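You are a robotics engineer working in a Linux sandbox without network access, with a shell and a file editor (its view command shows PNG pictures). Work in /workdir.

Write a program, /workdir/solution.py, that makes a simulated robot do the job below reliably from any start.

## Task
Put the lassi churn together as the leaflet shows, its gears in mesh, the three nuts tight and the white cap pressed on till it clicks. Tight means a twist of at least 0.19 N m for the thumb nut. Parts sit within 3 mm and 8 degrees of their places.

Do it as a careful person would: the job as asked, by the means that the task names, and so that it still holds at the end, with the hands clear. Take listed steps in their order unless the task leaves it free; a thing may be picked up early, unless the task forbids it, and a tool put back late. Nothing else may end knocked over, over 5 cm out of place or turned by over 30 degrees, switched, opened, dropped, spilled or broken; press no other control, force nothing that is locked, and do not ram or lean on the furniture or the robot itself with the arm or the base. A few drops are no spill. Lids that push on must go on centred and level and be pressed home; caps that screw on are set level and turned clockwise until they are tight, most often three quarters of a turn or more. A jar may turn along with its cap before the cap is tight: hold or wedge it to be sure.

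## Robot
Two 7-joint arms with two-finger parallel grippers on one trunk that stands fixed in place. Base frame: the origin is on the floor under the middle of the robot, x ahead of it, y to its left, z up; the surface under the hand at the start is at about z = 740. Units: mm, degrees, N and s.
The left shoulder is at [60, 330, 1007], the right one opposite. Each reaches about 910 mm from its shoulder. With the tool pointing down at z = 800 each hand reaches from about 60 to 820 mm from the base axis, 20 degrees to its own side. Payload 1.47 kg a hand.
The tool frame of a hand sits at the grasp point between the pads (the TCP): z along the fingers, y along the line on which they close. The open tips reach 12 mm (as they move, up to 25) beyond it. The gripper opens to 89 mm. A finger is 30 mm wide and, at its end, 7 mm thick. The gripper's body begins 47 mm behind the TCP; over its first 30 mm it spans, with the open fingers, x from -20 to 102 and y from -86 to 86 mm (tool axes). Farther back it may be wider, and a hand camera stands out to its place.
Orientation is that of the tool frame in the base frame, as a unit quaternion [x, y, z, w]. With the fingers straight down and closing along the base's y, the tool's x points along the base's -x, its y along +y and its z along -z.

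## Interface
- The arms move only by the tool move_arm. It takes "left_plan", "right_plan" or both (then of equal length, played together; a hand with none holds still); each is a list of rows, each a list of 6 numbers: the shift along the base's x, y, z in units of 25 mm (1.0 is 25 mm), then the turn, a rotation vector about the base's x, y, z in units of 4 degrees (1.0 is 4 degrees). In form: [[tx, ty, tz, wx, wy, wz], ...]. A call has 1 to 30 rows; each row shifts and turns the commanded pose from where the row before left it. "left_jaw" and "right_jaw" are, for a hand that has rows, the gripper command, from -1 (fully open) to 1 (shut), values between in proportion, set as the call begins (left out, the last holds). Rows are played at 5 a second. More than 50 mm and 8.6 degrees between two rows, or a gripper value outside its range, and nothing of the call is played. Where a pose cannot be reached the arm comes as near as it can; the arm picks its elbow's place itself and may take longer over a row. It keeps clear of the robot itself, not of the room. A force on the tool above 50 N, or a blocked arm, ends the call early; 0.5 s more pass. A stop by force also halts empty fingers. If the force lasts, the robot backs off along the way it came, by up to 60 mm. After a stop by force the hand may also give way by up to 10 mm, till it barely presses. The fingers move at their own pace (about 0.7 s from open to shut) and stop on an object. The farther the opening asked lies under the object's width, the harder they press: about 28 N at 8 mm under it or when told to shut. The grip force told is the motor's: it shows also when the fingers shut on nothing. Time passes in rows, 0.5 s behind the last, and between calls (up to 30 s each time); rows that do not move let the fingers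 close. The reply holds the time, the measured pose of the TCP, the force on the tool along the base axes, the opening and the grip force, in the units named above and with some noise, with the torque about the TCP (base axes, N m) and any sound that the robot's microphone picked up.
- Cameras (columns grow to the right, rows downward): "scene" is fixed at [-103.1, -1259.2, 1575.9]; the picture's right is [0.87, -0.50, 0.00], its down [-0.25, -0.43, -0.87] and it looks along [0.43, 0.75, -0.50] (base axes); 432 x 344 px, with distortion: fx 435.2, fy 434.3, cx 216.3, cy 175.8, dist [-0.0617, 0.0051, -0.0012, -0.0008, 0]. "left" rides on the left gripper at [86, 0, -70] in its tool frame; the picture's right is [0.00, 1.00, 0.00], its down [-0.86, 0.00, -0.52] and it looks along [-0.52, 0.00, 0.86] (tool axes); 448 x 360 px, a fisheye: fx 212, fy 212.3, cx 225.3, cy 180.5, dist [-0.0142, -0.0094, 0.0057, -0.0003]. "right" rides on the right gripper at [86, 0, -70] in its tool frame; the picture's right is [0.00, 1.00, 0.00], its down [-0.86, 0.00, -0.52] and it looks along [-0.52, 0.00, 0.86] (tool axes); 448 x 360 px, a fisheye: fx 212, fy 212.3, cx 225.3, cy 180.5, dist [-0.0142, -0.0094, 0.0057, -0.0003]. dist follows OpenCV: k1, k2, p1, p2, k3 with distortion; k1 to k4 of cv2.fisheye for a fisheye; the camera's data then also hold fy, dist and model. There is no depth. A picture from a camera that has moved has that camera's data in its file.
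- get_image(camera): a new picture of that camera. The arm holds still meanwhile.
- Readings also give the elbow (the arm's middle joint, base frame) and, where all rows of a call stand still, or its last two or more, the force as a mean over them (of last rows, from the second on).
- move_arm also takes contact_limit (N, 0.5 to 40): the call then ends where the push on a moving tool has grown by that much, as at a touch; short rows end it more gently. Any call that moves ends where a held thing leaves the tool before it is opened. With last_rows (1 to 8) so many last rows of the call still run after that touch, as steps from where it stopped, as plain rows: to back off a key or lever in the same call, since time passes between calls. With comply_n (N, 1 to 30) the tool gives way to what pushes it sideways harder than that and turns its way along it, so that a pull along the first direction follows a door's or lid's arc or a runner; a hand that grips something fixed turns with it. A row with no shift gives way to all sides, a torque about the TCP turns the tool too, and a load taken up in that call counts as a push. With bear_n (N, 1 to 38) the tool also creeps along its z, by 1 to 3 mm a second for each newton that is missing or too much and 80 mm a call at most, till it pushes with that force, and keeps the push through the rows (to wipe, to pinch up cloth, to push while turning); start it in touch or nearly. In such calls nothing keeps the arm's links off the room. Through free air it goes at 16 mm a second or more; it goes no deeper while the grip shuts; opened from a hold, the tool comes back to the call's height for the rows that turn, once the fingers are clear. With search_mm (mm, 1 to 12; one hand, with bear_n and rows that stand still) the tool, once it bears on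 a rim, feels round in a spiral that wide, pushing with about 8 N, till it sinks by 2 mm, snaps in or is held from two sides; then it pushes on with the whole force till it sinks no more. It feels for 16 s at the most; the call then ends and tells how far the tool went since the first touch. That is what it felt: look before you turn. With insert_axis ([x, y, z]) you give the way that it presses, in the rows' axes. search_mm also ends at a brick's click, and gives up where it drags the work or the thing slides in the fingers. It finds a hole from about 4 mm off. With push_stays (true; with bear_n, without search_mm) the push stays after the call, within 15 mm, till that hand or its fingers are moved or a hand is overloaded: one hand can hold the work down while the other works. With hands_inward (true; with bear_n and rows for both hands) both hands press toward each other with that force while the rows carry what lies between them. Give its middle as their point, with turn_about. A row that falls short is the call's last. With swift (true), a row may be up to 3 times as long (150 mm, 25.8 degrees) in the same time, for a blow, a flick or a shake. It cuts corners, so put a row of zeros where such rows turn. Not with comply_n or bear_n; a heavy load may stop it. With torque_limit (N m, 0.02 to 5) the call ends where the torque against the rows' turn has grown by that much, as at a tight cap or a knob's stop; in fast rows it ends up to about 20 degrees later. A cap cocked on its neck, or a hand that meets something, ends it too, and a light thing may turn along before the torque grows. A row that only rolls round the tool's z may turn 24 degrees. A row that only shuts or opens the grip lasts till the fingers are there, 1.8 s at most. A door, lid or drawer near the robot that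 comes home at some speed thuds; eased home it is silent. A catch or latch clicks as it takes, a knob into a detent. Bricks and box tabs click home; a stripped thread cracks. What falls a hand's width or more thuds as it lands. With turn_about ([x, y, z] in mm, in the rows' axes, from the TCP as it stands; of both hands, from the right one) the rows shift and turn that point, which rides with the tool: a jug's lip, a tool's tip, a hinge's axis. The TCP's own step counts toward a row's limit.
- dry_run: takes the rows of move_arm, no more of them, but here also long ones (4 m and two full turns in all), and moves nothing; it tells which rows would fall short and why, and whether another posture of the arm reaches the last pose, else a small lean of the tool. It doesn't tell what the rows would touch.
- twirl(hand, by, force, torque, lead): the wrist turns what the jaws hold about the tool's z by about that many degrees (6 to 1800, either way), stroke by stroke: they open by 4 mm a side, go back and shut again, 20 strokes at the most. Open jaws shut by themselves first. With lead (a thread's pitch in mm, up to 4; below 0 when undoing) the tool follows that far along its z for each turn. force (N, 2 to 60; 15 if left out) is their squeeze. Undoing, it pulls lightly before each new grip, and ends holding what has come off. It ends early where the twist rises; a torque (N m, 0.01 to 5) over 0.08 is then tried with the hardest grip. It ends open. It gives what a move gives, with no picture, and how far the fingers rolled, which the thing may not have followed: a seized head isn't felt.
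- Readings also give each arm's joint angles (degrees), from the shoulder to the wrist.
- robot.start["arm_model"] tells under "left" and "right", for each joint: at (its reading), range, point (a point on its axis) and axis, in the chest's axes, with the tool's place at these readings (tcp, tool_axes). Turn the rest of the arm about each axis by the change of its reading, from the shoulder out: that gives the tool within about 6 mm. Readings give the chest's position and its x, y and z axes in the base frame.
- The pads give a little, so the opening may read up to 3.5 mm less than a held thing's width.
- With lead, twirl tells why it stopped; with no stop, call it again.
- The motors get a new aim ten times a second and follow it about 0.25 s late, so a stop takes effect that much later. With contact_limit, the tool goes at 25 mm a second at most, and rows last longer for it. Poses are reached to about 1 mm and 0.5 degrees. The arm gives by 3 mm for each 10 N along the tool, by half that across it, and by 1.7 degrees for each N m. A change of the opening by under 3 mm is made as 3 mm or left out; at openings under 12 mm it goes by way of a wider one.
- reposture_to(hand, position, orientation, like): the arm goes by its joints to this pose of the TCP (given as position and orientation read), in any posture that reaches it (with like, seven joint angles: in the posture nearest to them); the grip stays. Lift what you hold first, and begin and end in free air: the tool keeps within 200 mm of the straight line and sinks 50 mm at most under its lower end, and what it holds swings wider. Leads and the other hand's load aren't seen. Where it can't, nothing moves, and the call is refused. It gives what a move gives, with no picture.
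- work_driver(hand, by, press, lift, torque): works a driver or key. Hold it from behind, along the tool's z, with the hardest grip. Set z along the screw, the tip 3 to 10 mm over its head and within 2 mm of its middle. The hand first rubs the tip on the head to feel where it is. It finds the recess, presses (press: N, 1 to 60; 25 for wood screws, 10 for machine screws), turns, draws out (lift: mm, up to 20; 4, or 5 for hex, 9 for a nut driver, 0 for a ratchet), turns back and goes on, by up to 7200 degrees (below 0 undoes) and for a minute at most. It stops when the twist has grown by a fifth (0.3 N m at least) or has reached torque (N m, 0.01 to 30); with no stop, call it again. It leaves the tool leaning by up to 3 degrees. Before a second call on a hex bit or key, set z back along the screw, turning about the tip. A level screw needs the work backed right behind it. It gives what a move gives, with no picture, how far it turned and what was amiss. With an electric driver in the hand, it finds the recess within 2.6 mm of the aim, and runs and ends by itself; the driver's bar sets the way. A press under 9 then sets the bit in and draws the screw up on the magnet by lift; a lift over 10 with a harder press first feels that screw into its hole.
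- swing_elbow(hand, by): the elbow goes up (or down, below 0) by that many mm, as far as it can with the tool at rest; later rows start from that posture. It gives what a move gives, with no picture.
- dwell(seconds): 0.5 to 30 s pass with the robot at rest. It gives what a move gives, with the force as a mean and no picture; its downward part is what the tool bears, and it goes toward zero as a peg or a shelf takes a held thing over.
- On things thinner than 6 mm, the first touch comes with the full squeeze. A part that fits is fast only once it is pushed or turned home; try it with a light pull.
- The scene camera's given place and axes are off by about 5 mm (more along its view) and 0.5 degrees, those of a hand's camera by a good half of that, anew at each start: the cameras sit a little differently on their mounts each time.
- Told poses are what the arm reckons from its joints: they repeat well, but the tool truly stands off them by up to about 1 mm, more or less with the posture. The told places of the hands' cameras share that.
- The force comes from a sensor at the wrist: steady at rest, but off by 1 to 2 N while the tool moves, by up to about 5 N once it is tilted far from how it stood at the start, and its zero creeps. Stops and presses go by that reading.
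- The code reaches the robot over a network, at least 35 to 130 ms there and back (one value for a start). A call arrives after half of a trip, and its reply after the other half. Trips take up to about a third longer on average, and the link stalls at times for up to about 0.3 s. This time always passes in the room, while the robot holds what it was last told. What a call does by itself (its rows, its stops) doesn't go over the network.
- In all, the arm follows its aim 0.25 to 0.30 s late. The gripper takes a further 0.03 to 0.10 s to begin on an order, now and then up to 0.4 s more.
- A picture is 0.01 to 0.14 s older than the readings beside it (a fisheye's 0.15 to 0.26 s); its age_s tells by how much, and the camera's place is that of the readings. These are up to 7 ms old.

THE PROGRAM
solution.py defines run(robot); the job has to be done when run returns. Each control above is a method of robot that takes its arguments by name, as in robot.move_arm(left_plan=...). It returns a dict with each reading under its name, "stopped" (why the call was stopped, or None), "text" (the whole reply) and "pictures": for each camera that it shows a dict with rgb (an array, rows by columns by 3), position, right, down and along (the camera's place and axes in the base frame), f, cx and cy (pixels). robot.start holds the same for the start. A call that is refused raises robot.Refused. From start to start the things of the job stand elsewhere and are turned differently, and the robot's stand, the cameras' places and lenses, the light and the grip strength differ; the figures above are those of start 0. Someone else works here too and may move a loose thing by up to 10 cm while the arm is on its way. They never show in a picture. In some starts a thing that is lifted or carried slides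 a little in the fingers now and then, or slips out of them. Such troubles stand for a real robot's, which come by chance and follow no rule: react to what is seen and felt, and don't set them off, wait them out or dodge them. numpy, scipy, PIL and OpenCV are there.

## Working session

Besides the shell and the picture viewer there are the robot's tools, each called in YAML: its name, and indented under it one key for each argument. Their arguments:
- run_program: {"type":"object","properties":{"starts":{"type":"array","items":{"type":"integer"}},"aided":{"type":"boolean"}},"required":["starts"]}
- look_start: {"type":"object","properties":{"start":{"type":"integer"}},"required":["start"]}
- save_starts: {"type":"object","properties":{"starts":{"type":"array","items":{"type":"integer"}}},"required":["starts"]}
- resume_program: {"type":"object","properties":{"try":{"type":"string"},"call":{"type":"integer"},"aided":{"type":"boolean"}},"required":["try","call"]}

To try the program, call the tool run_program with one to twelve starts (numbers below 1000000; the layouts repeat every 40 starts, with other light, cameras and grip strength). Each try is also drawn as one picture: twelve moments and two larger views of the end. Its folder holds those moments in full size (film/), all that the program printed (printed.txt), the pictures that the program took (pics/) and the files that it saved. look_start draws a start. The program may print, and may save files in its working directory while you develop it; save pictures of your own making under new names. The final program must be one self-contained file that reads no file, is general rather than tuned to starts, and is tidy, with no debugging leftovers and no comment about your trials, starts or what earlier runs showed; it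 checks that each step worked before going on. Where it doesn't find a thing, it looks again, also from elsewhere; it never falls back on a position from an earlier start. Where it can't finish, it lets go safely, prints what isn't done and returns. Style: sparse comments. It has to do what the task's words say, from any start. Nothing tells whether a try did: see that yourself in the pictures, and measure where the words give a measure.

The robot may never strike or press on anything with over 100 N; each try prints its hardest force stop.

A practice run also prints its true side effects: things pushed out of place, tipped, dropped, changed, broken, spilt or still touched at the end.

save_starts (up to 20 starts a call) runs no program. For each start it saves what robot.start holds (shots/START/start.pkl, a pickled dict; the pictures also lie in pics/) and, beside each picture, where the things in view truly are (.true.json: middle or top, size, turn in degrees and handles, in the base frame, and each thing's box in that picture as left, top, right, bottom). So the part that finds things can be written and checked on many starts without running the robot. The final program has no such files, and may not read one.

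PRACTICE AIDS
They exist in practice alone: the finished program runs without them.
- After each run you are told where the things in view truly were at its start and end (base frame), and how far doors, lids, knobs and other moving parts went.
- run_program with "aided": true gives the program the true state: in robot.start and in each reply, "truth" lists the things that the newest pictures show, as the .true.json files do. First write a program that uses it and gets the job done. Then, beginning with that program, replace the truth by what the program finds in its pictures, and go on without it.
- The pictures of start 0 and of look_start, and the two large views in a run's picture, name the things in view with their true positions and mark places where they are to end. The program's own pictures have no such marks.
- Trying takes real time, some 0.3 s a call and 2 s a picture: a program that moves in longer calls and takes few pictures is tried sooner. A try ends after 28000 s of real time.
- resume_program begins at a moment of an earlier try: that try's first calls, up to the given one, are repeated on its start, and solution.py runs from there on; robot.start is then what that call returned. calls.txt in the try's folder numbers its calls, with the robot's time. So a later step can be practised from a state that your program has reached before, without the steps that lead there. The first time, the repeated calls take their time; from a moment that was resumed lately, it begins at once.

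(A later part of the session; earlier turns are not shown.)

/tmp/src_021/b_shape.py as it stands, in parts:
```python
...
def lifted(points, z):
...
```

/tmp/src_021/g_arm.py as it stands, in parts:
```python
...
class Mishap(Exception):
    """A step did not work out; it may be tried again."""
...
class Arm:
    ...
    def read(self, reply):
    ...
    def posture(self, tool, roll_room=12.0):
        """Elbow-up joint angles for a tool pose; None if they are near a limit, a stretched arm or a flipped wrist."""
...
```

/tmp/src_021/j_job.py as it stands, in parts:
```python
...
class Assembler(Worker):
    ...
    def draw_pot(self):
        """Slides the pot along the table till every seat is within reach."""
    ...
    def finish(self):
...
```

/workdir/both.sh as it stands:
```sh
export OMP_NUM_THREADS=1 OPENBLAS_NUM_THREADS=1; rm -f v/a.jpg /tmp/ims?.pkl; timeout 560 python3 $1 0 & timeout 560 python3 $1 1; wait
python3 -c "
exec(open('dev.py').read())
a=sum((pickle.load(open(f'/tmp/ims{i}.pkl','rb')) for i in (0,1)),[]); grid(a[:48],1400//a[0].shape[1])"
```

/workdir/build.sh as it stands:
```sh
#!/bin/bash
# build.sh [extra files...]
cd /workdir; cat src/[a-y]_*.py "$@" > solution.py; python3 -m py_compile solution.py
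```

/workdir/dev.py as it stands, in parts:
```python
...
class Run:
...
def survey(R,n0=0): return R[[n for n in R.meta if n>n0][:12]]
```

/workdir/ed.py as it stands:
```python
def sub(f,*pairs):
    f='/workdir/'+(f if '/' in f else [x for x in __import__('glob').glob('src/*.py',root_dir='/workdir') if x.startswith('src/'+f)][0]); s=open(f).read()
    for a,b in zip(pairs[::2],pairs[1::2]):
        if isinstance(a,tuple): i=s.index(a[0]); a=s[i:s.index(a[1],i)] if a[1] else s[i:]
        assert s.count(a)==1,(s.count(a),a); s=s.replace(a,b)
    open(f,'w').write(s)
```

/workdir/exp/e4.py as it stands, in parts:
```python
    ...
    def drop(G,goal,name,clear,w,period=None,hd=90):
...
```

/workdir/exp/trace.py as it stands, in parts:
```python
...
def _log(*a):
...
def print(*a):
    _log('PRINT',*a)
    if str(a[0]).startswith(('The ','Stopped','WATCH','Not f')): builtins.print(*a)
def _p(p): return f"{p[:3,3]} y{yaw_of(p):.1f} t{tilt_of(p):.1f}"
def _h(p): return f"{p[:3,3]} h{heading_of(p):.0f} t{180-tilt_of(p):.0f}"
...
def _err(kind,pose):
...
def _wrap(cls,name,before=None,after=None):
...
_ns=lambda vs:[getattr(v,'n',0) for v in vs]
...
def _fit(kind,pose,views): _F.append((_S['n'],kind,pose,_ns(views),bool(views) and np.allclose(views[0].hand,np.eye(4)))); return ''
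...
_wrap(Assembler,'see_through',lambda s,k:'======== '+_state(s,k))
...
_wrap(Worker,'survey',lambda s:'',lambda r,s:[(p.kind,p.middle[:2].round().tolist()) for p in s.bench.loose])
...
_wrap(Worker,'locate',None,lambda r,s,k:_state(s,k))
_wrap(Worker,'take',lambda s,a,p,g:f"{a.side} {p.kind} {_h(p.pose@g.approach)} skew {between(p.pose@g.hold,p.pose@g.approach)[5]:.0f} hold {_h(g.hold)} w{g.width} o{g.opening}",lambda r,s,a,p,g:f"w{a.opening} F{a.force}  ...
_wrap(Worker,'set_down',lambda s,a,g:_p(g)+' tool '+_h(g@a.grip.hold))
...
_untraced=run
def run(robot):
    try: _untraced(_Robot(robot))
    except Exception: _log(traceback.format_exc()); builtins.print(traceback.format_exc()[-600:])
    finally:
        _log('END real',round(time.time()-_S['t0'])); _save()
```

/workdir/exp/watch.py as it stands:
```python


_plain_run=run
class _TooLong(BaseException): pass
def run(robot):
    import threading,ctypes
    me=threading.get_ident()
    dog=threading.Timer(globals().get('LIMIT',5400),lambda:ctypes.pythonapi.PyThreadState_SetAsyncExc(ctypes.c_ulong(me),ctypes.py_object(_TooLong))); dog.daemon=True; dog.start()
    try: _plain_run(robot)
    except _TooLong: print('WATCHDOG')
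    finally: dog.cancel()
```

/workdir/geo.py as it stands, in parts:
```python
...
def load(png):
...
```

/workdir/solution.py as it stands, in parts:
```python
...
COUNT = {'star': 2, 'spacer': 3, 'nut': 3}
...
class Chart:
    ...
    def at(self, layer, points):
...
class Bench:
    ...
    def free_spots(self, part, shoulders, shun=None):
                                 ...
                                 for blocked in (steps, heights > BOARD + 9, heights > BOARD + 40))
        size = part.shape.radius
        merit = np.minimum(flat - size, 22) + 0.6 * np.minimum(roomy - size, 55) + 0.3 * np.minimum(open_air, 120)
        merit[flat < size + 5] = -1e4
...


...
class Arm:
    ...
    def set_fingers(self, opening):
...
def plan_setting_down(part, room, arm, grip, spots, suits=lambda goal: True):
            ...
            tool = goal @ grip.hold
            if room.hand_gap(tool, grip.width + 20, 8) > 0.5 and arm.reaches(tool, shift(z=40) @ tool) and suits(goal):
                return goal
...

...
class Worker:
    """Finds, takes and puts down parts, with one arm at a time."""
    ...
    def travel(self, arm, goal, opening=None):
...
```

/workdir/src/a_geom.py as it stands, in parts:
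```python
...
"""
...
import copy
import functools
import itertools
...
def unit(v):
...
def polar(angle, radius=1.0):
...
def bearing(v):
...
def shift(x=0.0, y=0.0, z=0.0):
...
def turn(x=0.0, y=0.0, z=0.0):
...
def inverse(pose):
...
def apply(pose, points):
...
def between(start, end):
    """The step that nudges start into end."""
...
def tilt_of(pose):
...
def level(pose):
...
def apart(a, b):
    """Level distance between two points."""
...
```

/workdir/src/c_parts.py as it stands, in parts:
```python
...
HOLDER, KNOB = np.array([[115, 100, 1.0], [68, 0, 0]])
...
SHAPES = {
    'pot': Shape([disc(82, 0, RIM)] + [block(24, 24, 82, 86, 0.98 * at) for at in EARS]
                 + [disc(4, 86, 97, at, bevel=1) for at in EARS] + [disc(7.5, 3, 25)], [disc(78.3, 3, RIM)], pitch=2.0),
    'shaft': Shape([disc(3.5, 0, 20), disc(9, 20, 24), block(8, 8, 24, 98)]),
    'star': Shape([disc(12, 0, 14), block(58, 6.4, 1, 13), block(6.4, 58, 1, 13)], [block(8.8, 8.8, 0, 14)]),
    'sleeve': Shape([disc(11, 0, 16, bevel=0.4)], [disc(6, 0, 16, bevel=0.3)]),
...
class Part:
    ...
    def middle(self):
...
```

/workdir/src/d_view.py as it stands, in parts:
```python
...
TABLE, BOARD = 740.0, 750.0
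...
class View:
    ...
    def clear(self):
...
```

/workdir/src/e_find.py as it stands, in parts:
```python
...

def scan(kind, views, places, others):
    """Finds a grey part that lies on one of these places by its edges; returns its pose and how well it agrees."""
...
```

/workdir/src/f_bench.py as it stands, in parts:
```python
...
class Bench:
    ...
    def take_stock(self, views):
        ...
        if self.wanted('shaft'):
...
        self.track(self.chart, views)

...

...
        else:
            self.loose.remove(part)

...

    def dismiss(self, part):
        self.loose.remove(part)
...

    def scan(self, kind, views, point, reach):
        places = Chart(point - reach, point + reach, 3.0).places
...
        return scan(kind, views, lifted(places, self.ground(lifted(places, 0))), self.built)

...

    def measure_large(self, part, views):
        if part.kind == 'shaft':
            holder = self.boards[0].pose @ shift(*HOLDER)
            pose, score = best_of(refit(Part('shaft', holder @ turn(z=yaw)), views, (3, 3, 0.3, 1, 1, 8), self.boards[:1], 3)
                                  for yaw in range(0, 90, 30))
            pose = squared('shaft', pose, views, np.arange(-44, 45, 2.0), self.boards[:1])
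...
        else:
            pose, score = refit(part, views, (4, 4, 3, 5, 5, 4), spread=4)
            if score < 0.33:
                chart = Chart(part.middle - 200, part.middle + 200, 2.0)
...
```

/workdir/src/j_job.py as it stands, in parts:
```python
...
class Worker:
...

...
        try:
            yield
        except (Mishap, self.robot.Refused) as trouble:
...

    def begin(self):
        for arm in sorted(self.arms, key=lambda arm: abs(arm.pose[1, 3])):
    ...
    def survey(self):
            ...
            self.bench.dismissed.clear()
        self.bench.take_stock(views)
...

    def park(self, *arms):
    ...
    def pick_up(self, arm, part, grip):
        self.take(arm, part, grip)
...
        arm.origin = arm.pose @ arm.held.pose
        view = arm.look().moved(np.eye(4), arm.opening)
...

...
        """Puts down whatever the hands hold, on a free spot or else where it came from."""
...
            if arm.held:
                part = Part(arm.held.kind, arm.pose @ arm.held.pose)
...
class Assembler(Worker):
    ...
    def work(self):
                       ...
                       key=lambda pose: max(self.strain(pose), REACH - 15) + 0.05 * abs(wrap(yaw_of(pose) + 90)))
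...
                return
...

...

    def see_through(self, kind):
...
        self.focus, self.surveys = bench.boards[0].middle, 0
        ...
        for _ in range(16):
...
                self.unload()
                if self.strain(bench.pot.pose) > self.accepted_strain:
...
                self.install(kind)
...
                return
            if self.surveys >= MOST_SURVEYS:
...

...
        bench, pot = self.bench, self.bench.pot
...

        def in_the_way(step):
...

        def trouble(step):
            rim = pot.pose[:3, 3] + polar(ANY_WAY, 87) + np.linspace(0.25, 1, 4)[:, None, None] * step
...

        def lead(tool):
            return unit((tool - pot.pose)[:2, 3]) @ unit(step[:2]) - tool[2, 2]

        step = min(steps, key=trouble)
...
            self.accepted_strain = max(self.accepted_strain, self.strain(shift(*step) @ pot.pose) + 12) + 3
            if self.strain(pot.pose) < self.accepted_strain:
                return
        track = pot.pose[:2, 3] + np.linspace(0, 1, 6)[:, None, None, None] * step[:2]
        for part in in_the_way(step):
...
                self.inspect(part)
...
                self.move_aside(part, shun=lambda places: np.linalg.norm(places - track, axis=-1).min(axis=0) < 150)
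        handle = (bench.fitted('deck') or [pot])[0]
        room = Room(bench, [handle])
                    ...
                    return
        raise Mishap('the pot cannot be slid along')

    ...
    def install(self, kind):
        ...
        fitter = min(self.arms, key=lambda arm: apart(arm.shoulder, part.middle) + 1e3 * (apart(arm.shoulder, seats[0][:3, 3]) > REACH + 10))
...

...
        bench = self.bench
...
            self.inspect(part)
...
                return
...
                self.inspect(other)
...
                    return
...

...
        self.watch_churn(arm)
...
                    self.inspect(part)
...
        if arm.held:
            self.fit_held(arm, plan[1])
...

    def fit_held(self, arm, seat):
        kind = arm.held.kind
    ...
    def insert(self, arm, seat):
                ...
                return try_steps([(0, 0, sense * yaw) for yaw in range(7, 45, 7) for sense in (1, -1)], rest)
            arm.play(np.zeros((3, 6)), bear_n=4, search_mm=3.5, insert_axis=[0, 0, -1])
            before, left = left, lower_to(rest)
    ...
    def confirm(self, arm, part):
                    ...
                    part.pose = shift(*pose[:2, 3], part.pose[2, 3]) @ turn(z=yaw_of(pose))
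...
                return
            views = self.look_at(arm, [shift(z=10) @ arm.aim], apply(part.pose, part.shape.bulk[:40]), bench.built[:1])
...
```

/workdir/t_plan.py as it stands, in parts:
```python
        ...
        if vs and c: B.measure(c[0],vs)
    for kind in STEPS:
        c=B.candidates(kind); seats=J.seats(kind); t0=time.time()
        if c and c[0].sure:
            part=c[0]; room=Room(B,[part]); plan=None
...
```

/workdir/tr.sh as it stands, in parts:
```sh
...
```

```bash
cd /workdir && python - <<'E'
from ed import sub
sub('f_', """            pose, score = self.find_shaft(views, self.boards[0].middle, 400)
            self.loose.append(Part('shaft', pose) if score > 0.3 else Part('shaft', self.boards[0].pose @ shift(*HOLDER), False))
""", """            self.suspect('shaft', apply(self.boards[0].pose, HOLDER))
""",
("    def scan(", "        else:\n            pose, score = refit(part, views, (4, 4, 3"), '''    def scan(self, kind, views, point, reach):
        places = Chart(point - reach, point + reach, 3.0).places
        free = self.on_table(places) & ~self.covered(places, 1, 60) & (self.leaflet_distance(places) > 14)
        places = [place for place in places[free] if apart(place, point) < reach and all(apart(place, other) > 12 for other in self.dismissed)]
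        places = np.reshape(places, (-1, 2))
        return scan(kind, views, lifted(places, self.ground(lifted(places, 0))), self.built)

    def seek_shaft(self, views):
        pose, score = self.scan('shaft', views, (self.boards[0].middle + self.pot.middle) / 2, 380)
        if score > 0.42:
            self.loose.append(Part('shaft', pose))

    def measure_large(self, part, views):
        if part.kind == 'shaft':
            holder = self.boards[0].pose @ shift(*HOLDER)
            pose, score = best_of(refit(Part('shaft', holder @ turn(z=yaw)), views, (3, 3, 0.3, 1, 1, 8), self.boards[:1], 3)
                                  for yaw in range(0, 90, 30))
            pose = squared('shaft', pose, views, np.arange(-44, 45, 2.0), self.boards[:1])
            if score < 0.4:
                lying, agreement = self.scan('shaft', views, part.middle, 50 if part.sure else 150)
                pose, score = best_of([(pose, score), (lying, agreement - 0.2)])
''')
sub('j_', """        self.bench.take_stock(views)
""", """        self.bench.take_stock(views)
        if self.bench.wanted('shaft'):
            self.bench.seek_shaft(views)
""",
"""        for kind in STEPS:
            self.see_through(kind)
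""", """        for _ in range(len(STEPS) + 8):
            if not self.to_do():
                return
            self.see_through(self.to_do()[0])
        raise Mishap('the work keeps coming apart')

    def to_do(self):
        return STEPS[len(self.bench.built) - 1:] if self.bench else STEPS
""",
"bench, wanted = self.bench, self.bench.wanted(kind)", "bench, to_do = self.bench, self.to_do()",
"                    self.draw_pot()", "                    self.slide_pot()",
"            if bench.wanted(kind) < wanted:\n", "            if self.to_do() != to_do:\n",
("    def draw_pot(", "        handle = (bench.fitted('deck')"), '''    def slide_pot(self, clear_of=()):
        """Slides the pot along the table till every seat is within reach, or away from some points."""
        bench, pot = self.bench, self.bench.pot
        steps = lifted(np.mgrid[-240:141:10, -200:201:10].reshape(2, -1).T, 0)

        def in_the_way(step):
            track = pot.pose[:2, 3] + np.linspace(0, 1, 6)[:, None, None] * step[:2]
            gaps = [np.linalg.norm(apply(part.pose, part.shape.hull)[:, :2] - track, axis=2).min(axis=1) for part in bench.loose]
            return [part for part, gap in zip(bench.loose, gaps) if gap.min() < min(94 + part.shape.girth * (not part.sure), gap[0] - 1)]

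        def trouble(step):
            rim = pot.pose[:3, 3] + polar(ANY_WAY, 87) + np.linspace(0.25, 1, 4)[:, None, None] * step
            crowding = sum(max(168 - apart(pot.middle + step, point), 0) for point in clear_of)
            overreach = max(self.strain(shift(*step) @ pot.pose) - REACH + 8, 0) * (0.1 if len(clear_of) else 1)
            barred = rim[..., 0].min() < bench.front + 20 or step[0] > 0 and bench.leaflet_distance(rim).min() < 15
            return (np.linalg.norm(step) + 8 * (overreach + crowding) + 70 * len(in_the_way(step))
                    + 60 * (bench.ground(rim) == BOARD).sum() + 1e4 * barred)

        def lead(tool):
            return unit((tool - pot.pose)[:2, 3]) @ unit(step[:2]) - tool[2, 2]

        step = min(steps, key=trouble)
        if not len(clear_of):
            self.accepted_strain = max(self.accepted_strain, self.strain(shift(*step) @ pot.pose) + 12) + 3
            if self.strain(pot.pose) < self.accepted_strain:
                return
        track = pot.pose[:2, 3] + np.linspace(0, 1, 6)[:, None, None, None] * step[:2]
        for part in in_the_way(step):
            if part in bench.loose:
                self.inspect(part)
            if part in in_the_way(step) and part.kind != 'shaft':
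                self.move_aside(part, shun=lambda places: np.linalg.norm(places - track, axis=-1).min(axis=0) < 150)
''',
"'the pot cannot be drawn nearer'", "'the pot cannot be slid along'",
("        if self.move_aside(part, [fitter.shoulder]):", "    def fit_held("), '''        if not self.move_aside(part, fitter):
            self.make_room(part, fitter)

    def make_room(self, part, fitter):
        """Clears away what keeps the hands from a part."""
        bench = self.bench
        if bench.in_pot(part.middle) and bench.fitted('shaft'):
            return self.fish_out(part)
        if 80 < apart(part.middle, bench.pot.middle) < 160 and any(grips(part, Room(bench, [part, *bench.built]), fitter, False)):
            self.slide_pot([part.middle])
            self.inspect(part)
            if part not in bench.loose or self.move_aside(part, fitter):
                return
        for other in sorted(bench.loose, key=lambda other: apart(other.middle, part.middle) - other.shape.girth):
            if other is not part and other in bench.loose and apart(other.middle, part.middle) < 100 + other.shape.girth:
                self.inspect(other)
                if other not in bench.loose or self.move_aside(other, shun=lambda p: np.linalg.norm(p - part.middle[:2], axis=2) < 120):
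                    return
        raise Mishap(f'there is no way to take the {part.kind}')

    def fish_out(self, part):
        """One hand lifts out the shaft, with what is on it, while the other takes a part from the bottom of the pot."""
        bench, arm = self.bench, self.left
        shaft, *riders = bench.built[1:]
        self.watch_churn(arm)
        plan = plan_fitting(shaft, Room(bench, [shaft]), arm, [level(shaft.pose)], ENTRY['shaft'], 0)
        if not plan:
            raise Mishap('the shaft cannot be lifted out')
        self.pick_up(arm, shaft, plan[0])
        try:
            for _ in range(4):
                with self.attempt(part.kind):
                    if part in bench.loose and not self.right.held:
                        self.inspect(part)
                        if part in bench.loose:
                            self.move_aside(part)
        finally:
            self.unload(self.right)
        self.check_hold(arm)
        if arm.held:
            self.fit_held(arm, plan[1])
            for rider in riders:
                self.confirm(arm, Part(rider.kind, bench.built[1].pose @ inverse(level(shaft.pose)) @ rider.pose))

''',
"""        self.take(arm, part, grip)
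        self.bench.loose.remove(part)
""", """        self.take(arm, part, grip)
        self.bench.remove(part)
""",
"""    def unload(self):
        \"\"\"Puts down whatever the hands hold, on a free spot or else where it came from.\"\"\"
        for arm in self.arms:
""", """    def unload(self, *arms):
        \"\"\"Puts down whatever the hands hold, on a free spot or else where it came from.\"\"\"
        for arm in arms or self.arms:
""",
"""            try:
                self.unload()
                if self.strain""", """            with self.attempt(kind):
                self.unload()
                if self.strain""",
"""            except (Mishap, self.robot.Refused) as trouble:
                print(f'{kind}: {trouble}')
""", "",
"    def begin(self):", '''    @contextlib.contextmanager
    def attempt(self, topic):
        """Reports a step that does not work out, and goes on after it."""
        try:
            yield
        except (Mishap, self.robot.Refused) as trouble:
            print(f'{topic}: {trouble}')

    def begin(self):''',
("    def finish(self):", None), '''
def run(robot):
    assembler = Assembler(robot)
    with assembler.attempt('Stopped'):
        assembler.work()
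    if assembler.bench:
        with assembler.attempt('Putting down'):
            assembler.unload()
        with assembler.attempt('Drawing back'):
            assembler.park(*assembler.arms)
    print(f'Not fitted: {", ".join(assembler.to_do())}.' if assembler.to_do() else 'The churn is put together.')
''',
"bear_n=4, search_mm=3.5)", "bear_n=4, search_mm=3.5, insert_axis=[0, 0, -1])",
"                bench.built.append(part)\n", "                bench.add_to_churn(part)\n",
"""        try:
            for _ in range(4):
                with self.attempt(part.kind):
                    if part in bench.loose and not self.right.held:
                        self.inspect(part)
                        if part in bench.loose:
                            self.move_aside(part)
        finally:
            self.unload(self.right)
        self.check_hold(arm)
""", """        self.park(arm)
        for _ in range(4):
            with self.attempt(part.kind):
                if part in bench.loose:
                    self.inspect(part)
                if part in bench.loose:
                    self.move_aside(part)
        self.unload(self.right)
""")
sub('f_', "    def dismiss(", '''    def remove(self, part):
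        """Forgets a part that has been picked up, and what has been fitted after it."""
        if part in self.built:
            del self.built[self.built.index(part):]
        else:
            self.loose.remove(part)

    def add_to_churn(self, part):
        self.built.append(part)
        self.loose = [other for other in self.loose if self.wanted(other.kind) or other.kind in WHITE]

    def dismiss(''')
sub('a_', "import copy\n", "import contextlib\nimport copy\n")
sub('exp/trace.py', "_wrap(Assembler,'draw_pot',lambda s:s.strain(s.bench.pot.pose),lambda r,s:_p(s.bench.pot.pose))",
"""_wrap(Assembler,'slide_pot',lambda s,*a:(s.strain(s.bench.pot.pose),a),lambda r,s,*a:_p(s.bench.pot.pose))
_wrap(Assembler,'fish_out',lambda s,p:p.kind,lambda r,s,p:[p.kind for p in s.bench.built])
_wrap(None,'scan',None,lambda r,k,v,*a:f"{k} {_ns(v)[:2]} {_p(r[0])} s{r[1]:.2f}{_err(k,r[0])}{_fit(k,r[0],v[:2])}")""",
"{_h(p.pose@g.hold)} hold {_h(g.hold)}", "{_h(p.pose@g.approach)} skew {between(p.pose@g.hold,p.pose@g.approach)[5]:.0f} hold {_h(g.hold)}",
"('The ','Stopped','WATCH')", "('The ','Stopped','WATCH','Not f')")
E
./build.sh
cat > t_drop.py <<'E'
from dev import *
class Rb:
    start=pickle.load(open('shots/7/start.pkl','rb')); Refused=ValueError
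R=Run('21:47'); J=Assembler(Rb()); J.bench=B=R.bench(80); B.loose=[p for p in B.loose if p.kind!='shaft']
rng=np.random.default_rng(int(sys.argv[1])); done=[]
J.pick_up=lambda arm,part,grip:done.append((arm,part,grip)); J.set_down=lambda arm,goal:done.append(goal)
def lay(kind,xy,tilt):
    sh=SHAPES[kind]; p=turn(z=rng.uniform(0,360))@turn(y=tilt); m=apply(p,sh.middle)
    return Part(kind,shift(*xy-m[:2],B.ground(np.r_[xy,0])-apply(p,sh.hull)[:,2].min())@p)
c=B.pot.middle[:2]
for kind,tilt,where in [('shaft',94,'board'),('star',0,'pot'),('sleeve',0,'pot'),('sleeve',90,'pot'),('shaft',94,'pot')]:
    out=[]
    for k in range(6):
        for _ in range(500):
            part=lay(kind,c+rng.uniform(-70,70,2) if where=='pot' else rng.uniform([560,-200],[680,-130]),tilt); r=np.linalg.norm(apply(part.pose,part.shape.cloud)[:,:2]-c,axis=1)
            if where!='pot' and not B.covered(apply(part.pose,part.shape.cloud),3).any() or where=='pot' and r.max()<78 and r.min()>8: break
        B.loose.append(part); done.clear(); t0=time.time(); o=f"r{apart(part.middle,c):.0f}"
        if where!='pot' and any(plan_fitting(part,Room(B,[part]),a,J.seats('shaft'),20,0) for a in J.arms): o+=' direct'
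        elif J.move_aside(part,J.right):
            a,_,g=done[0]; o+=f" {a.side[0]} w{g.width} sk{between(part.pose@g.hold,part.pose@g.approach)[5]:.0f} t{180-tilt_of(part.pose@g.approach):.0f} >{tilt_of(done[1]):.0f}"
            if kind=='shaft': o+=str([bool(plan_fitting(Part(kind,done[1]),Room(B,[part]),a,J.seats('shaft'),20,0))*1 for a in J.arms])
        else: o+=' NONE'
        out.append(o+f' {time.time()-t0:.0f}s'); B.loose.remove(part)
    print(kind,tilt,where,' | '.join(out),flush=True)
pickle.dump([np.zeros((9,9,3),np.uint8)],open(f'/tmp/ims{sys.argv[1]}.pkl','wb'))
E
bash both.sh t_drop.py 2>&1 | tail -30
```

```text
shaft 94 board r205 r w8 sk0 t9 >94[0, 1] 2s | r180 r w8 sk0 t6 >94[0, 1] 2s | r197 r w8 sk-0 t9 >94[0, 1] 2s | r190 NONE 5s | r199 r w8 sk0 t9 >94[0, 1] 2s | r181 r w8 sk-0 t1 >94[0, 1] 2s
shaft 94 board r156 r w8 sk-0 t6 >94[0, 1] 2s | r202 r w8 sk0 t9 >94[0, 1] 2s | r165 NONE 9s | r187 r w8 sk0 t4 >94[0, 1] 2s | r186 r w8 sk-0 t9 >94[0, 1] 2s | r186 r w8 sk0 t9 >94[0, 1] 2s
star 0 pot r44 NONE 13s | r30 r w26.5 sk-0 t25 >0 1s | r35 l w26.5 sk-12 t25 >0 3s | r45 l w6.4 sk0 t5 >0 1s | r36 l w6.4 sk36 t0 >0 5s | r24 l w26.5 sk-0 t20 >0 1s
star 0 pot r44 r w26.5 sk0 t30 >6 8s | r38 l w26.5 sk12 t30 >6 2s | r26 l w26.5 sk0 t20 >0 1s | r37 r w6.4 sk-0 t5 >0 1s | r39 NONE 14s | r27 l w6.4 sk-0 t5 >0 1s
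sleeve 0 pot r40 r w22 sk-0 t25 >8 1s | r40 l w22 sk-0 t30 >8 1s | r38 l w22 sk0 t30 >8 1s | r67 NONE 10s | r46 l w22 sk-0 t30 >8 1s | r50 l w22 sk-12 t20 >0 2s
sleeve 0 pot r35 r w22 sk0 t15 >0 1s | r67 NONE 10s | r32 l w22 sk-0 t0 >0 1s | r44 l w22 sk0 t30 >8 1s | r46 l w22 sk-0 t30 >8 1s | r67 NONE 10s
sleeve 90 pot r32 l w22 sk-0 t25 >30 1s | r30 l w22 sk-0 t16 >90 1s | r28 l w22 sk0 t0 >90 1s | r17 l w22 sk0 t0 >30 1s | r66 NONE 17s | r36 l w16 sk0 t15 >90 1s
sleeve 90 pot r51 l w22 sk24 t20 >90 2s | r59 l w16 sk0 t30 >90 1s | r47 l w16 sk-48 t20 >90 4s | r38 r w22 sk24 t25 >90 2s | r64 NONE 18s | r67 NONE 17s
shaft 94 pot r41 NONE 10s | r19 NONE 10s | r44 NONE 10s | r44 NONE 9s | r28 r w8 sk36 t26 >94[0, 1] 8s | r34 r w8 sk-48 t26 >94[0, 1] 10s
shaft 94 pot r42 NONE 10s | r44 NONE 9s | r18 r w8 sk24 t16 >94[0, 1] 8s | r19 r w8 sk-24 t16 >94[0, 1] 8s | r35 NONE 9s | r16 r w8 sk12 t26 >94[0, 1] 6s
```

```bash
cd /workdir && python - <<'E'
from ed import sub
sub('d_', "half = 55 + 0.35 * opening", "half = 56 + 0.35 * opening")
sub('f_', "cv2.polylines(heights, [hull], True, top, int(6 / chart.cell), shift=3)", "cv2.polylines(heights, [hull], True, top, int(4 / chart.cell), shift=3)")
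E
python - <<'E'
import sys; sys.argv=['',0]
src=open('t_drop.py').read().split("for kind,tilt,where")[0]; exec(src)
for k in range(12):
    for _ in range(500):
        part=lay('shaft',rng.uniform([560,-200],[680,-130]),94)
        if not B.covered(apply(part.pose,part.shape.cloud),3).any(): break
    B.loose.append(part); room=Room(B,[part]); G=list(itertools.islice(grips(part,room,J.right,False),60)); sp=B.free_spots(part,[J.right.shoulder])
    done.clear(); ok=J.move_aside(part,J.right)
    print(part.middle,round(bearing(part.pose[:3,2])),len(G),len(sp),ok, done and (done[0][2].hold[:3,3],done[0][2].opening,done[1][:3,3])); B.loose.remove(part)
    if ok and k<3:
        p=Part('shaft',done[1]); g,seat=plan_fitting(p,room,J.right,J.seats('shaft'),20,0); t=p.pose@g.hold; s=seat@g.hold
        print('   fit',g.hold[:3,3],180-tilt_of(t),t[2,0],180-tilt_of(s),s[:3,3],room.hand_gap(t,8),J.right.posture(t),J.right.posture(s))
E
```

```text
[ 636.44 -181.11  757.4 ] 15 60 2 True (array([-22.69,   0.  ,  43.98]), np.int64(24), array([514.  , 136.  , 750.83]))
   fit [-21.09   0.    73.71] 59.0 0.8571673007021123 35.00000000000006 [577.    22.06 819.41] 1.1054785133806035 [ 69.62  54.7    0.    81.78 -64.44  71.11 133.5 ] [ 37.19  29.67   0.   109.92 -61.75  25.25 -85.25]
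[ 672.21 -142.89  757.4 ] 1 60 2 True (array([-23.12,   0.  ,  67.98]), np.int64(24), array([514.  , 136.  , 750.83]))
   fit [-21.09   0.    73.71] 59.0 0.8571673007021123 35.00000000000006 [577.    22.06 819.41] 1.1054785133806035 [ 68.96  49.93   0.    90.63 -70.45  65.37 135.69] [ 37.19  29.67   0.   109.92 -61.75  25.25 -85.25]
[ 633.85 -173.14  757.4 ] -1 60 2 True (array([-22.69,   0.  ,  43.98]), np.int64(24), array([514.  , 136.  , 750.83]))
   fit [-21.09   0.    73.71] 59.0 0.8571673007021123 35.00000000000006 [577.    22.06 819.41] 1.1054785133806035 [ 69.21  51.39   0.    87.93 -68.45  67.15 134.98] [ 37.19  29.67   0.   109.92 -61.75  25.25 -85.25]
[ 677.7  -152.01  757.4 ] -126 60 2 False []
[ 642.61 -172.78  757.4 ] 49 60 2 True (array([-22.69,   0.  ,  43.98]), np.int64(24), array([514.  , 136.  , 750.83]))
[ 602.94 -159.99  757.4 ] 116 33 2 True (array([-23.48,   0.  ,  31.91]), np.int64(24), array([514.  , 136.  , 750.83]))
[ 666.83 -184.1   757.4 ] -136 48 2 True (array([-26.57,   0.  ,  90.04]), np.int64(25), array([514.  , 136.  , 750.83]))
[ 655.56 -183.86  757.4 ] 19 60 2 True (array([-23.38,   0.  ,  36.02]), np.int64(16), array([514.  , 136.  , 750.83]))
[ 608.55 -186.1   757.4 ] 33 60 2 True (array([-22.69,   0.  ,  43.98]), np.int64(24), array([514.  , 136.  , 750.83]))
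[ 619.69 -162.95  757.4 ] -77 60 2 True (array([-22.69,   0.  ,  43.98]), np.int64(24), array([514.  , 136.  , 750.83]))
[ 609.76 -148.59  757.4 ] -104 60 2 True (array([-22.  ,   0.  ,  36.11]), np.int64(24), array([514.  , 136.  , 750.83]))
[ 671.29 -132.25  757.4 ] 5 60 2 True (array([-24.18,   0.  ,  83.46]), np.int64(24), array([514.  , 136.  , 751.15]))
```

```bash
cd /workdir && python - <<'E'
from ed import sub
sub('f_', "        size = part.shape.radius\n", "        size = 25 if part.kind == 'shaft' else part.shape.girth\n")
sub('h_', """            if room.hand_gap(tool, grip.width + 20, 8) > 0.5 and""", """            flat = abs(room.chart.at(room.heights, apply(goal, part.shape.cloud)) - spot[2]).max() < 1
            if flat and room.hand_gap(tool, grip.width + 20, 8) > 0.5 and""")
E
cat > mkdrop.py <<'E'
# mkdrop.py NSTEPS start:kind@where[,kind@where] ...  -> exp/drop.py (dev only: lets go of parts on purpose to make test states)
import sys,pickle
tab={}
for a in sys.argv[2:]:
    s,_,w=a.partition(':'); st=pickle.load(open(f'shots/{s}/start.pkl','rb'))
    tab[tuple(st['left_position']+st['right_position'])]=[tuple(x.replace('_',' ').split('@')) for x in w.split(',') if x]
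open('exp/drop.py','w').write(f'''

STEPS=STEPS[:{sys.argv[1]}]
_TAB={tab!r}
_pick=Worker.pick_up
def _pick2(s,arm,part,grip):
    _pick(s,arm,part,grip)
    key=np.r_[s.robot.start['left_position'],s.robot.start['right_position']]; k=min(_TAB,key=lambda k:np.linalg.norm(key-k)); todo=_TAB[k]
    name=part.kind+(str(len(s.bench.fitted(part.kind))+1) if part.kind in COUNT else '')
    if np.linalg.norm(key-k)>3 or not todo or todo[0][0]!=name: return
    where=todo.pop(0)[1]; c=s.bench.pot.middle; o=apply(arm.origin,part.shape.middle); d=apart(o,c)
    xy=c+(o-c)*min(float(where)/d,1); low=apply(arm.aim@arm.held.pose,part.shape.hull)[:,2].min()
    z=max(apply(p.pose,p.shape.hull)[:,2].max() for p in s.bench.built)+18
    s.travel(arm,shift(*(xy-o)[:2],z-low)@arm.aim); _log('LET GO ON PURPOSE',name,where)
    arm.set_fingers(arm.opening+12); arm.set_fingers(0); s.check_hold(arm)
Worker.pick_up=_pick2
''')
E
python mkdrop.py 4 7:shaft@150,star1@45 10:shaft@30,sleeve@35 33:shaft@115,star2@45 20:star1@30,sleeve@120 21:shaft@300 25:sleeve@45 26:shaft@55 29:star2@25 12:shaft@140,sleeve@20 16:star1@110,star2@60 17:shaft@10 19:star1@200,sleeve@200 && ./build.sh exp/trace.py exp/drop.py exp/watch.py && echo "LIMIT=2400" >> solution.py && grep _TAB= exp/drop.py | cut -c1-400
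```

```text
_TAB={(432.8, 164.0, 1072.7, 429.1, -174.8, 1006.0): [('shaft', '150'), ('star1', '45')], (415.9, 203.5, 1052.2, 427.5, -177.0, 1073.2): [('shaft', '30'), ('sleeve', '35')], (425.9, 182.5, 1053.7, 348.6, -178.6, 1101.9): [('shaft', '115'), ('star2', '45')], (367.9, 134.3, 1089.8, 403.5, -226.6, 1070.0): [('star1', '30'), ('sleeve', '120')], (429.0, 173.5, 1000.1, 457.6, -659.4, 1086.1): [('shaft',
```

run_program:
  starts: [7,10,33,20,21,25,26,29,12,16,17,19]
  aided: true

```text
start 7: the program ran to its end; ended at 189 s after 115 calls; force stops 0; side effects: none; picture: runs/022_start7/film.png
truly, at the start (base frame, mm): churn pot middle [611.0, 63.0, 788.0], turned -94.0 degrees; whisk shaft middle [660.0, -120.0, 801.0], turned -90.0 degrees; whisk star middle [690.0, -228.0, 757.0], turned -31.0 degrees; whisk star middle [741.0, -341.0, 747.0], turned 48.0 degrees; whisk sleeve middle [452.0, -52.0, 750.0], turned -9.0 degrees; gear deck middle [676.0, 423.0, 772.0], turned -51.0 degrees; small gear middle [386.0, -245.0, 757.0], turned 140.0 degrees; middle gear middle [410.0, -328.0, 757.0], turned -103.0 degrees; large gear middle [584.0, -250.0, 776.0], turned 92.0 degrees; cover spacer middle [455.0, -108.0, 758.0], turned 169.0 degrees; cover spacer middle [370.0, -152.0, 747.0], turned -111.0 degrees; cover spacer middle [563.0, -113.0, 758.0], turned -10.0 degrees; gear cover middle [423.0, 291.0, 761.0], turned 17.0 degrees; churn crank middle [454.0, 48.0, 756.0], turned 51.0 degrees; thumb nut middle [519.0, -81.0, 757.0], turned 52.0 degrees; thumb nut middle [482.0, -332.0, 757.0], turned 103.0 degrees
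truly, at the end (base frame, mm): churn pot middle [587.0, 41.0, 789.0], turned -94.0 degrees; whisk shaft middle [631.0, -51.0, 747.0], turned -178.0 degrees; whisk star middle [690.0, -228.0, 757.0], turned -31.0 degrees; whisk star middle [741.0, -341.0, 747.0], turned 48.0 degrees; whisk sleeve middle [452.0, -52.0, 750.0], turned -9.0 degrees; gear deck middle [676.0, 423.0, 772.0], turned -51.0 degrees; small gear middle [386.0, -245.0, 757.0], turned 140.0 degrees; middle gear middle [410.0, -328.0, 757.0], turned -103.0 degrees; large gear middle [584.0, -250.0, 776.0], turned 92.0 degrees; cover spacer middle [455.0, -108.0, 758.0], turned 169.0 degrees; cover spacer middle [370.0, -152.0, 747.0], turned -111.0 degrees; cover spacer middle [563.0, -113.0, 758.0], turned -10.0 degrees; gear cover middle [423.0, 291.0, 761.0], turned 17.0 degrees; churn crank middle [454.0, 48.0, 756.0], turned 51.0 degrees; thumb nut middle [519.0, -81.0, 757.0], turned 52.0 degrees; thumb nut middle [482.0, -332.0, 757.0], turned 103.0 degrees
Stopped: the shaft could not be fitted
Not fitted: shaft, star, sleeve, star.

start 10: the simulator could not run this start; take another

start 33: the simulator could not run this start; take another

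start 20: the simulator could not run this start; take another

start 21: the simulator could not run this start; take another

start 25: the program ran to its end; ended at 1557 s after 767 calls; force stops 0; side effects: none; picture: runs/022_start25/film.png
truly, at the start (base frame, mm): churn pot middle [709.0, 19.0, 788.0], turned -93.0 degrees; whisk shaft middle [760.0, -170.0, 801.0], turned -90.0 degrees; whisk star middle [760.0, -255.0, 757.0], turned -90.0 degrees; whisk star middle [773.0, -364.0, 757.0], turned 7.0 degrees; whisk sleeve middle [488.0, -372.0, 758.0], turned -167.0 degrees; gear deck middle [702.0, 361.0, 772.0], turned -92.0 degrees; small gear middle [680.0, -170.0, 757.0], turned -90.0 degrees; middle gear middle [540.0, -203.0, 757.0], turned -51.0 degrees; large gear middle [670.0, -321.0, 776.0], turned 126.0 degrees; cover spacer middle [633.0, -218.0, 758.0], turned -167.0 degrees; cover spacer middle [686.0, -408.0, 758.0], turned 158.0 degrees; cover spacer middle [596.0, -349.0, 758.0], turned -172.0 degrees; gear cover middle [505.0, 420.0, 766.0], turned 26.0 degrees; churn crank middle [492.0, 12.0, 756.0], turned -28.0 degrees; thumb nut middle [492.0, -284.0, 757.0], turned -47.0 degrees; thumb nut middle [547.0, -117.0, 751.0], turned 114.0 degrees
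truly, at the end (base frame, mm): churn pot middle [616.0, -5.0, 788.0], turned -92.0 degrees; whisk shaft middle [616.0, -5.0, 795.0], turned -93.0 degrees; whisk star middle [616.0, -5.0, 777.0], turned -93.0 degrees; whisk star middle [773.0, -364.0, 757.0], turned 7.0 degrees; whisk sleeve middle [603.0, -47.0, 753.0], turned -137.0 degrees; gear deck middle [702.0, 361.0, 772.0], turned -92.0 degrees; small gear middle [680.0, -170.0, 757.0], turned -90.0 degrees; middle gear middle [540.0, -203.0, 757.0], turned -51.0 degrees; large gear middle [670.0, -321.0, 776.0], turned 126.0 degrees; cover spacer middle [633.0, -218.0, 758.0], turned -167.0 degrees; cover spacer middle [686.0, -408.0, 758.0], turned 158.0 degrees; cover spacer middle [596.0, -349.0, 758.0], turned -172.0 degrees; gear cover middle [505.0, 420.0, 766.0], turned 26.0 degrees; churn crank middle [556.0, 154.0, 756.0], turned -27.0 degrees; thumb nut middle [492.0, -284.0, 757.0], turned -47.0 degrees; thumb nut middle [547.0, -117.0, 751.0], turned 114.0 degrees
Stopped: the sleeve could not be fitted
Not fitted: sleeve, star.

start 26: the simulator could not run this start; take another

start 29: the simulator could not run this start; take another

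start 12: the simulator could not run this start; take another

start 16: the simulator could not run this start; take another

start 17: the simulator could not run this start; take another

start 19: the program did not end by itself; ended at 50 s after 40 calls; force stops 0; side effects: none; picture: runs/022_start19/film.png
truly, at the start (base frame, mm): churn pot middle [508.0, 109.0, 788.0], turned -19.0 degrees; whisk shaft middle [660.0, -70.0, 801.0], turned -90.0 degrees; whisk star middle [760.0, -192.0, 747.0], turned -157.0 degrees; whisk star middle [649.0, -278.0, 757.0], turned 7.0 degrees; whisk sleeve middle [503.0, -248.0, 758.0], turned 162.0 degrees; gear deck middle [617.0, 396.0, 772.0], turned -92.0 degrees; small gear middle [592.0, -45.0, 757.0], turned -42.0 degrees; middle gear middle [401.0, -87.0, 757.0], turned 75.0 degrees; large gear middle [370.0, -292.0, 772.0], turned -99.0 degrees; cover spacer middle [590.0, -232.0, 758.0], turned 78.0 degrees; cover spacer middle [523.0, -290.0, 758.0], turned -94.0 degrees; cover spacer middle [505.0, -203.0, 758.0], turned 58.0 degrees; gear cover middle [424.0, 538.0, 762.0], turned 79.0 degrees; churn crank middle [492.0, 294.0, 766.0], turned 85.0 degrees; thumb nut middle [437.0, -235.0, 757.0], turned 90.0 degrees; thumb nut middle [536.0, -84.0, 757.0], turned -103.0 degrees
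truly, at the end (base frame, mm): churn pot middle [508.0, 109.0, 788.0], turned -19.0 degrees; whisk shaft middle [660.0, -70.0, 801.0], turned -90.0 degrees; whisk star middle [760.0, -192.0, 747.0], turned -157.0 degrees; whisk star middle [649.0, -278.0, 757.0], turned 7.0 degrees; whisk sleeve middle [503.0, -248.0, 758.0], turned 162.0 degrees; gear deck middle [617.0, 396.0, 772.0], turned -92.0 degrees; small gear middle [592.0, -45.0, 757.0], turned -42.0 degrees; middle gear middle [401.0, -87.0, 757.0], turned 75.0 degrees; large gear middle [370.0, -292.0, 772.0], turned -99.0 degrees; cover spacer middle [590.0, -232.0, 758.0], turned 78.0 degrees; cover spacer middle [523.0, -290.0, 758.0], turned -94.0 degrees; cover spacer middle [505.0, -203.0, 758.0], turned 58.0 degrees; gear cover middle [424.0, 538.0, 762.0], turned 79.0 degrees; churn crank middle [492.0, 294.0, 766.0], turned 85.0 degrees; thumb nut middle [437.0, -235.0, 757.0], turned 90.0 degrees; thumb nut middle [536.0, -84.0, 757.0], turned -103.0 degrees
```

```bash
cd /workdir; ls -d runs/022*; cat runs/022_start19/printed.txt; ls runs/022_start19; tail -3 runs/022_start19/trace.txt | cut -c1-200; free -m; cat /sys/fs/cgroup/memory.max /sys/fs/cgroup/memory.events 2>/dev/null; df -h /workdir | tail -1; du -sh runs; ./tr.sh 22 2>/dev/null
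```

```text
runs/022_start10
runs/022_start12
runs/022_start16
runs/022_start17
runs/022_start19
runs/022_start20
runs/022_start21
runs/022_start25
runs/022_start26
runs/022_start29
runs/022_start33
runs/022_start7
calls.txt
film
film.png
pics
printed.txt
solution.py
               total        used        free      shared  buff/cache   available
Mem:            3984         290        3754          13         127        3694
Swap:              0           0           0
/dev/vda        252G  2.5G   79G   4% /
1.1G	runs
== 10 
  
== 12 
  
== 16 
  
== 17 
  
== 19 
  
== 20 
  
== 21 
  
== 25 1557s sim 2274s real
  181 > move_arm {'right_jaw': 0.251685393258427} heard: thud
  182 sleeve: the sleeve slipped out of the fingers
  370 sleeve: there is no way to take the sleeve x5
  765 sleeve: the sleeve is not to be seen
  765 Stopped: the sleeve could not be fitted
  767 
== 26 
  
== 29 
  
== 33 
  
== 7 189s sim 822s real
  96 > move_arm {'right_jaw': 0.550561797752809} heard: thud
  97 shaft: the shaft slipped out of the fingers
  99 shaft: the right arm was held up on its way x15
  113 Stopped: the shaft could not be fitted
  115 tail: cannot open 'runs/022_start19/trace.txt' for reading: No such file or directory
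```

```bash
cd /workdir && python - <<'E'
from dev import *
import resource
m=lambda t:print(t,resource.getrusage(resource.RUSAGE_SELF).ru_maxrss//1024,'MB',round(time.time()-t0),'s')
t0=time.time(); m('import'); R=Run('21:47'); V=survey(R); m('views'); B=Bench(V); m('bench')
class Rb:
    start=pickle.load(open('shots/7/start.pkl','rb')); Refused=ValueError
J=Assembler(Rb()); J.bench=B
for k in 'star','small gear','nut','deck','cover','crank','sleeve':
    p=[p for p in B.loose if p.kind==k][0]; list(itertools.islice(grips(p,Room(B,[p]),J.nearest_arms(p.middle)[0],False),60)); m(k)
E
```

```text
import 256 MB 0 s
views 256 MB 0 s
bench 408 MB 31 s
star 428 MB 33 s
small gear 572 MB 34 s
nut 661 MB 35 s
deck 661 MB 37 s
cover 661 MB 40 s
crank 866 MB 42 s
sleeve 866 MB 44 s
```

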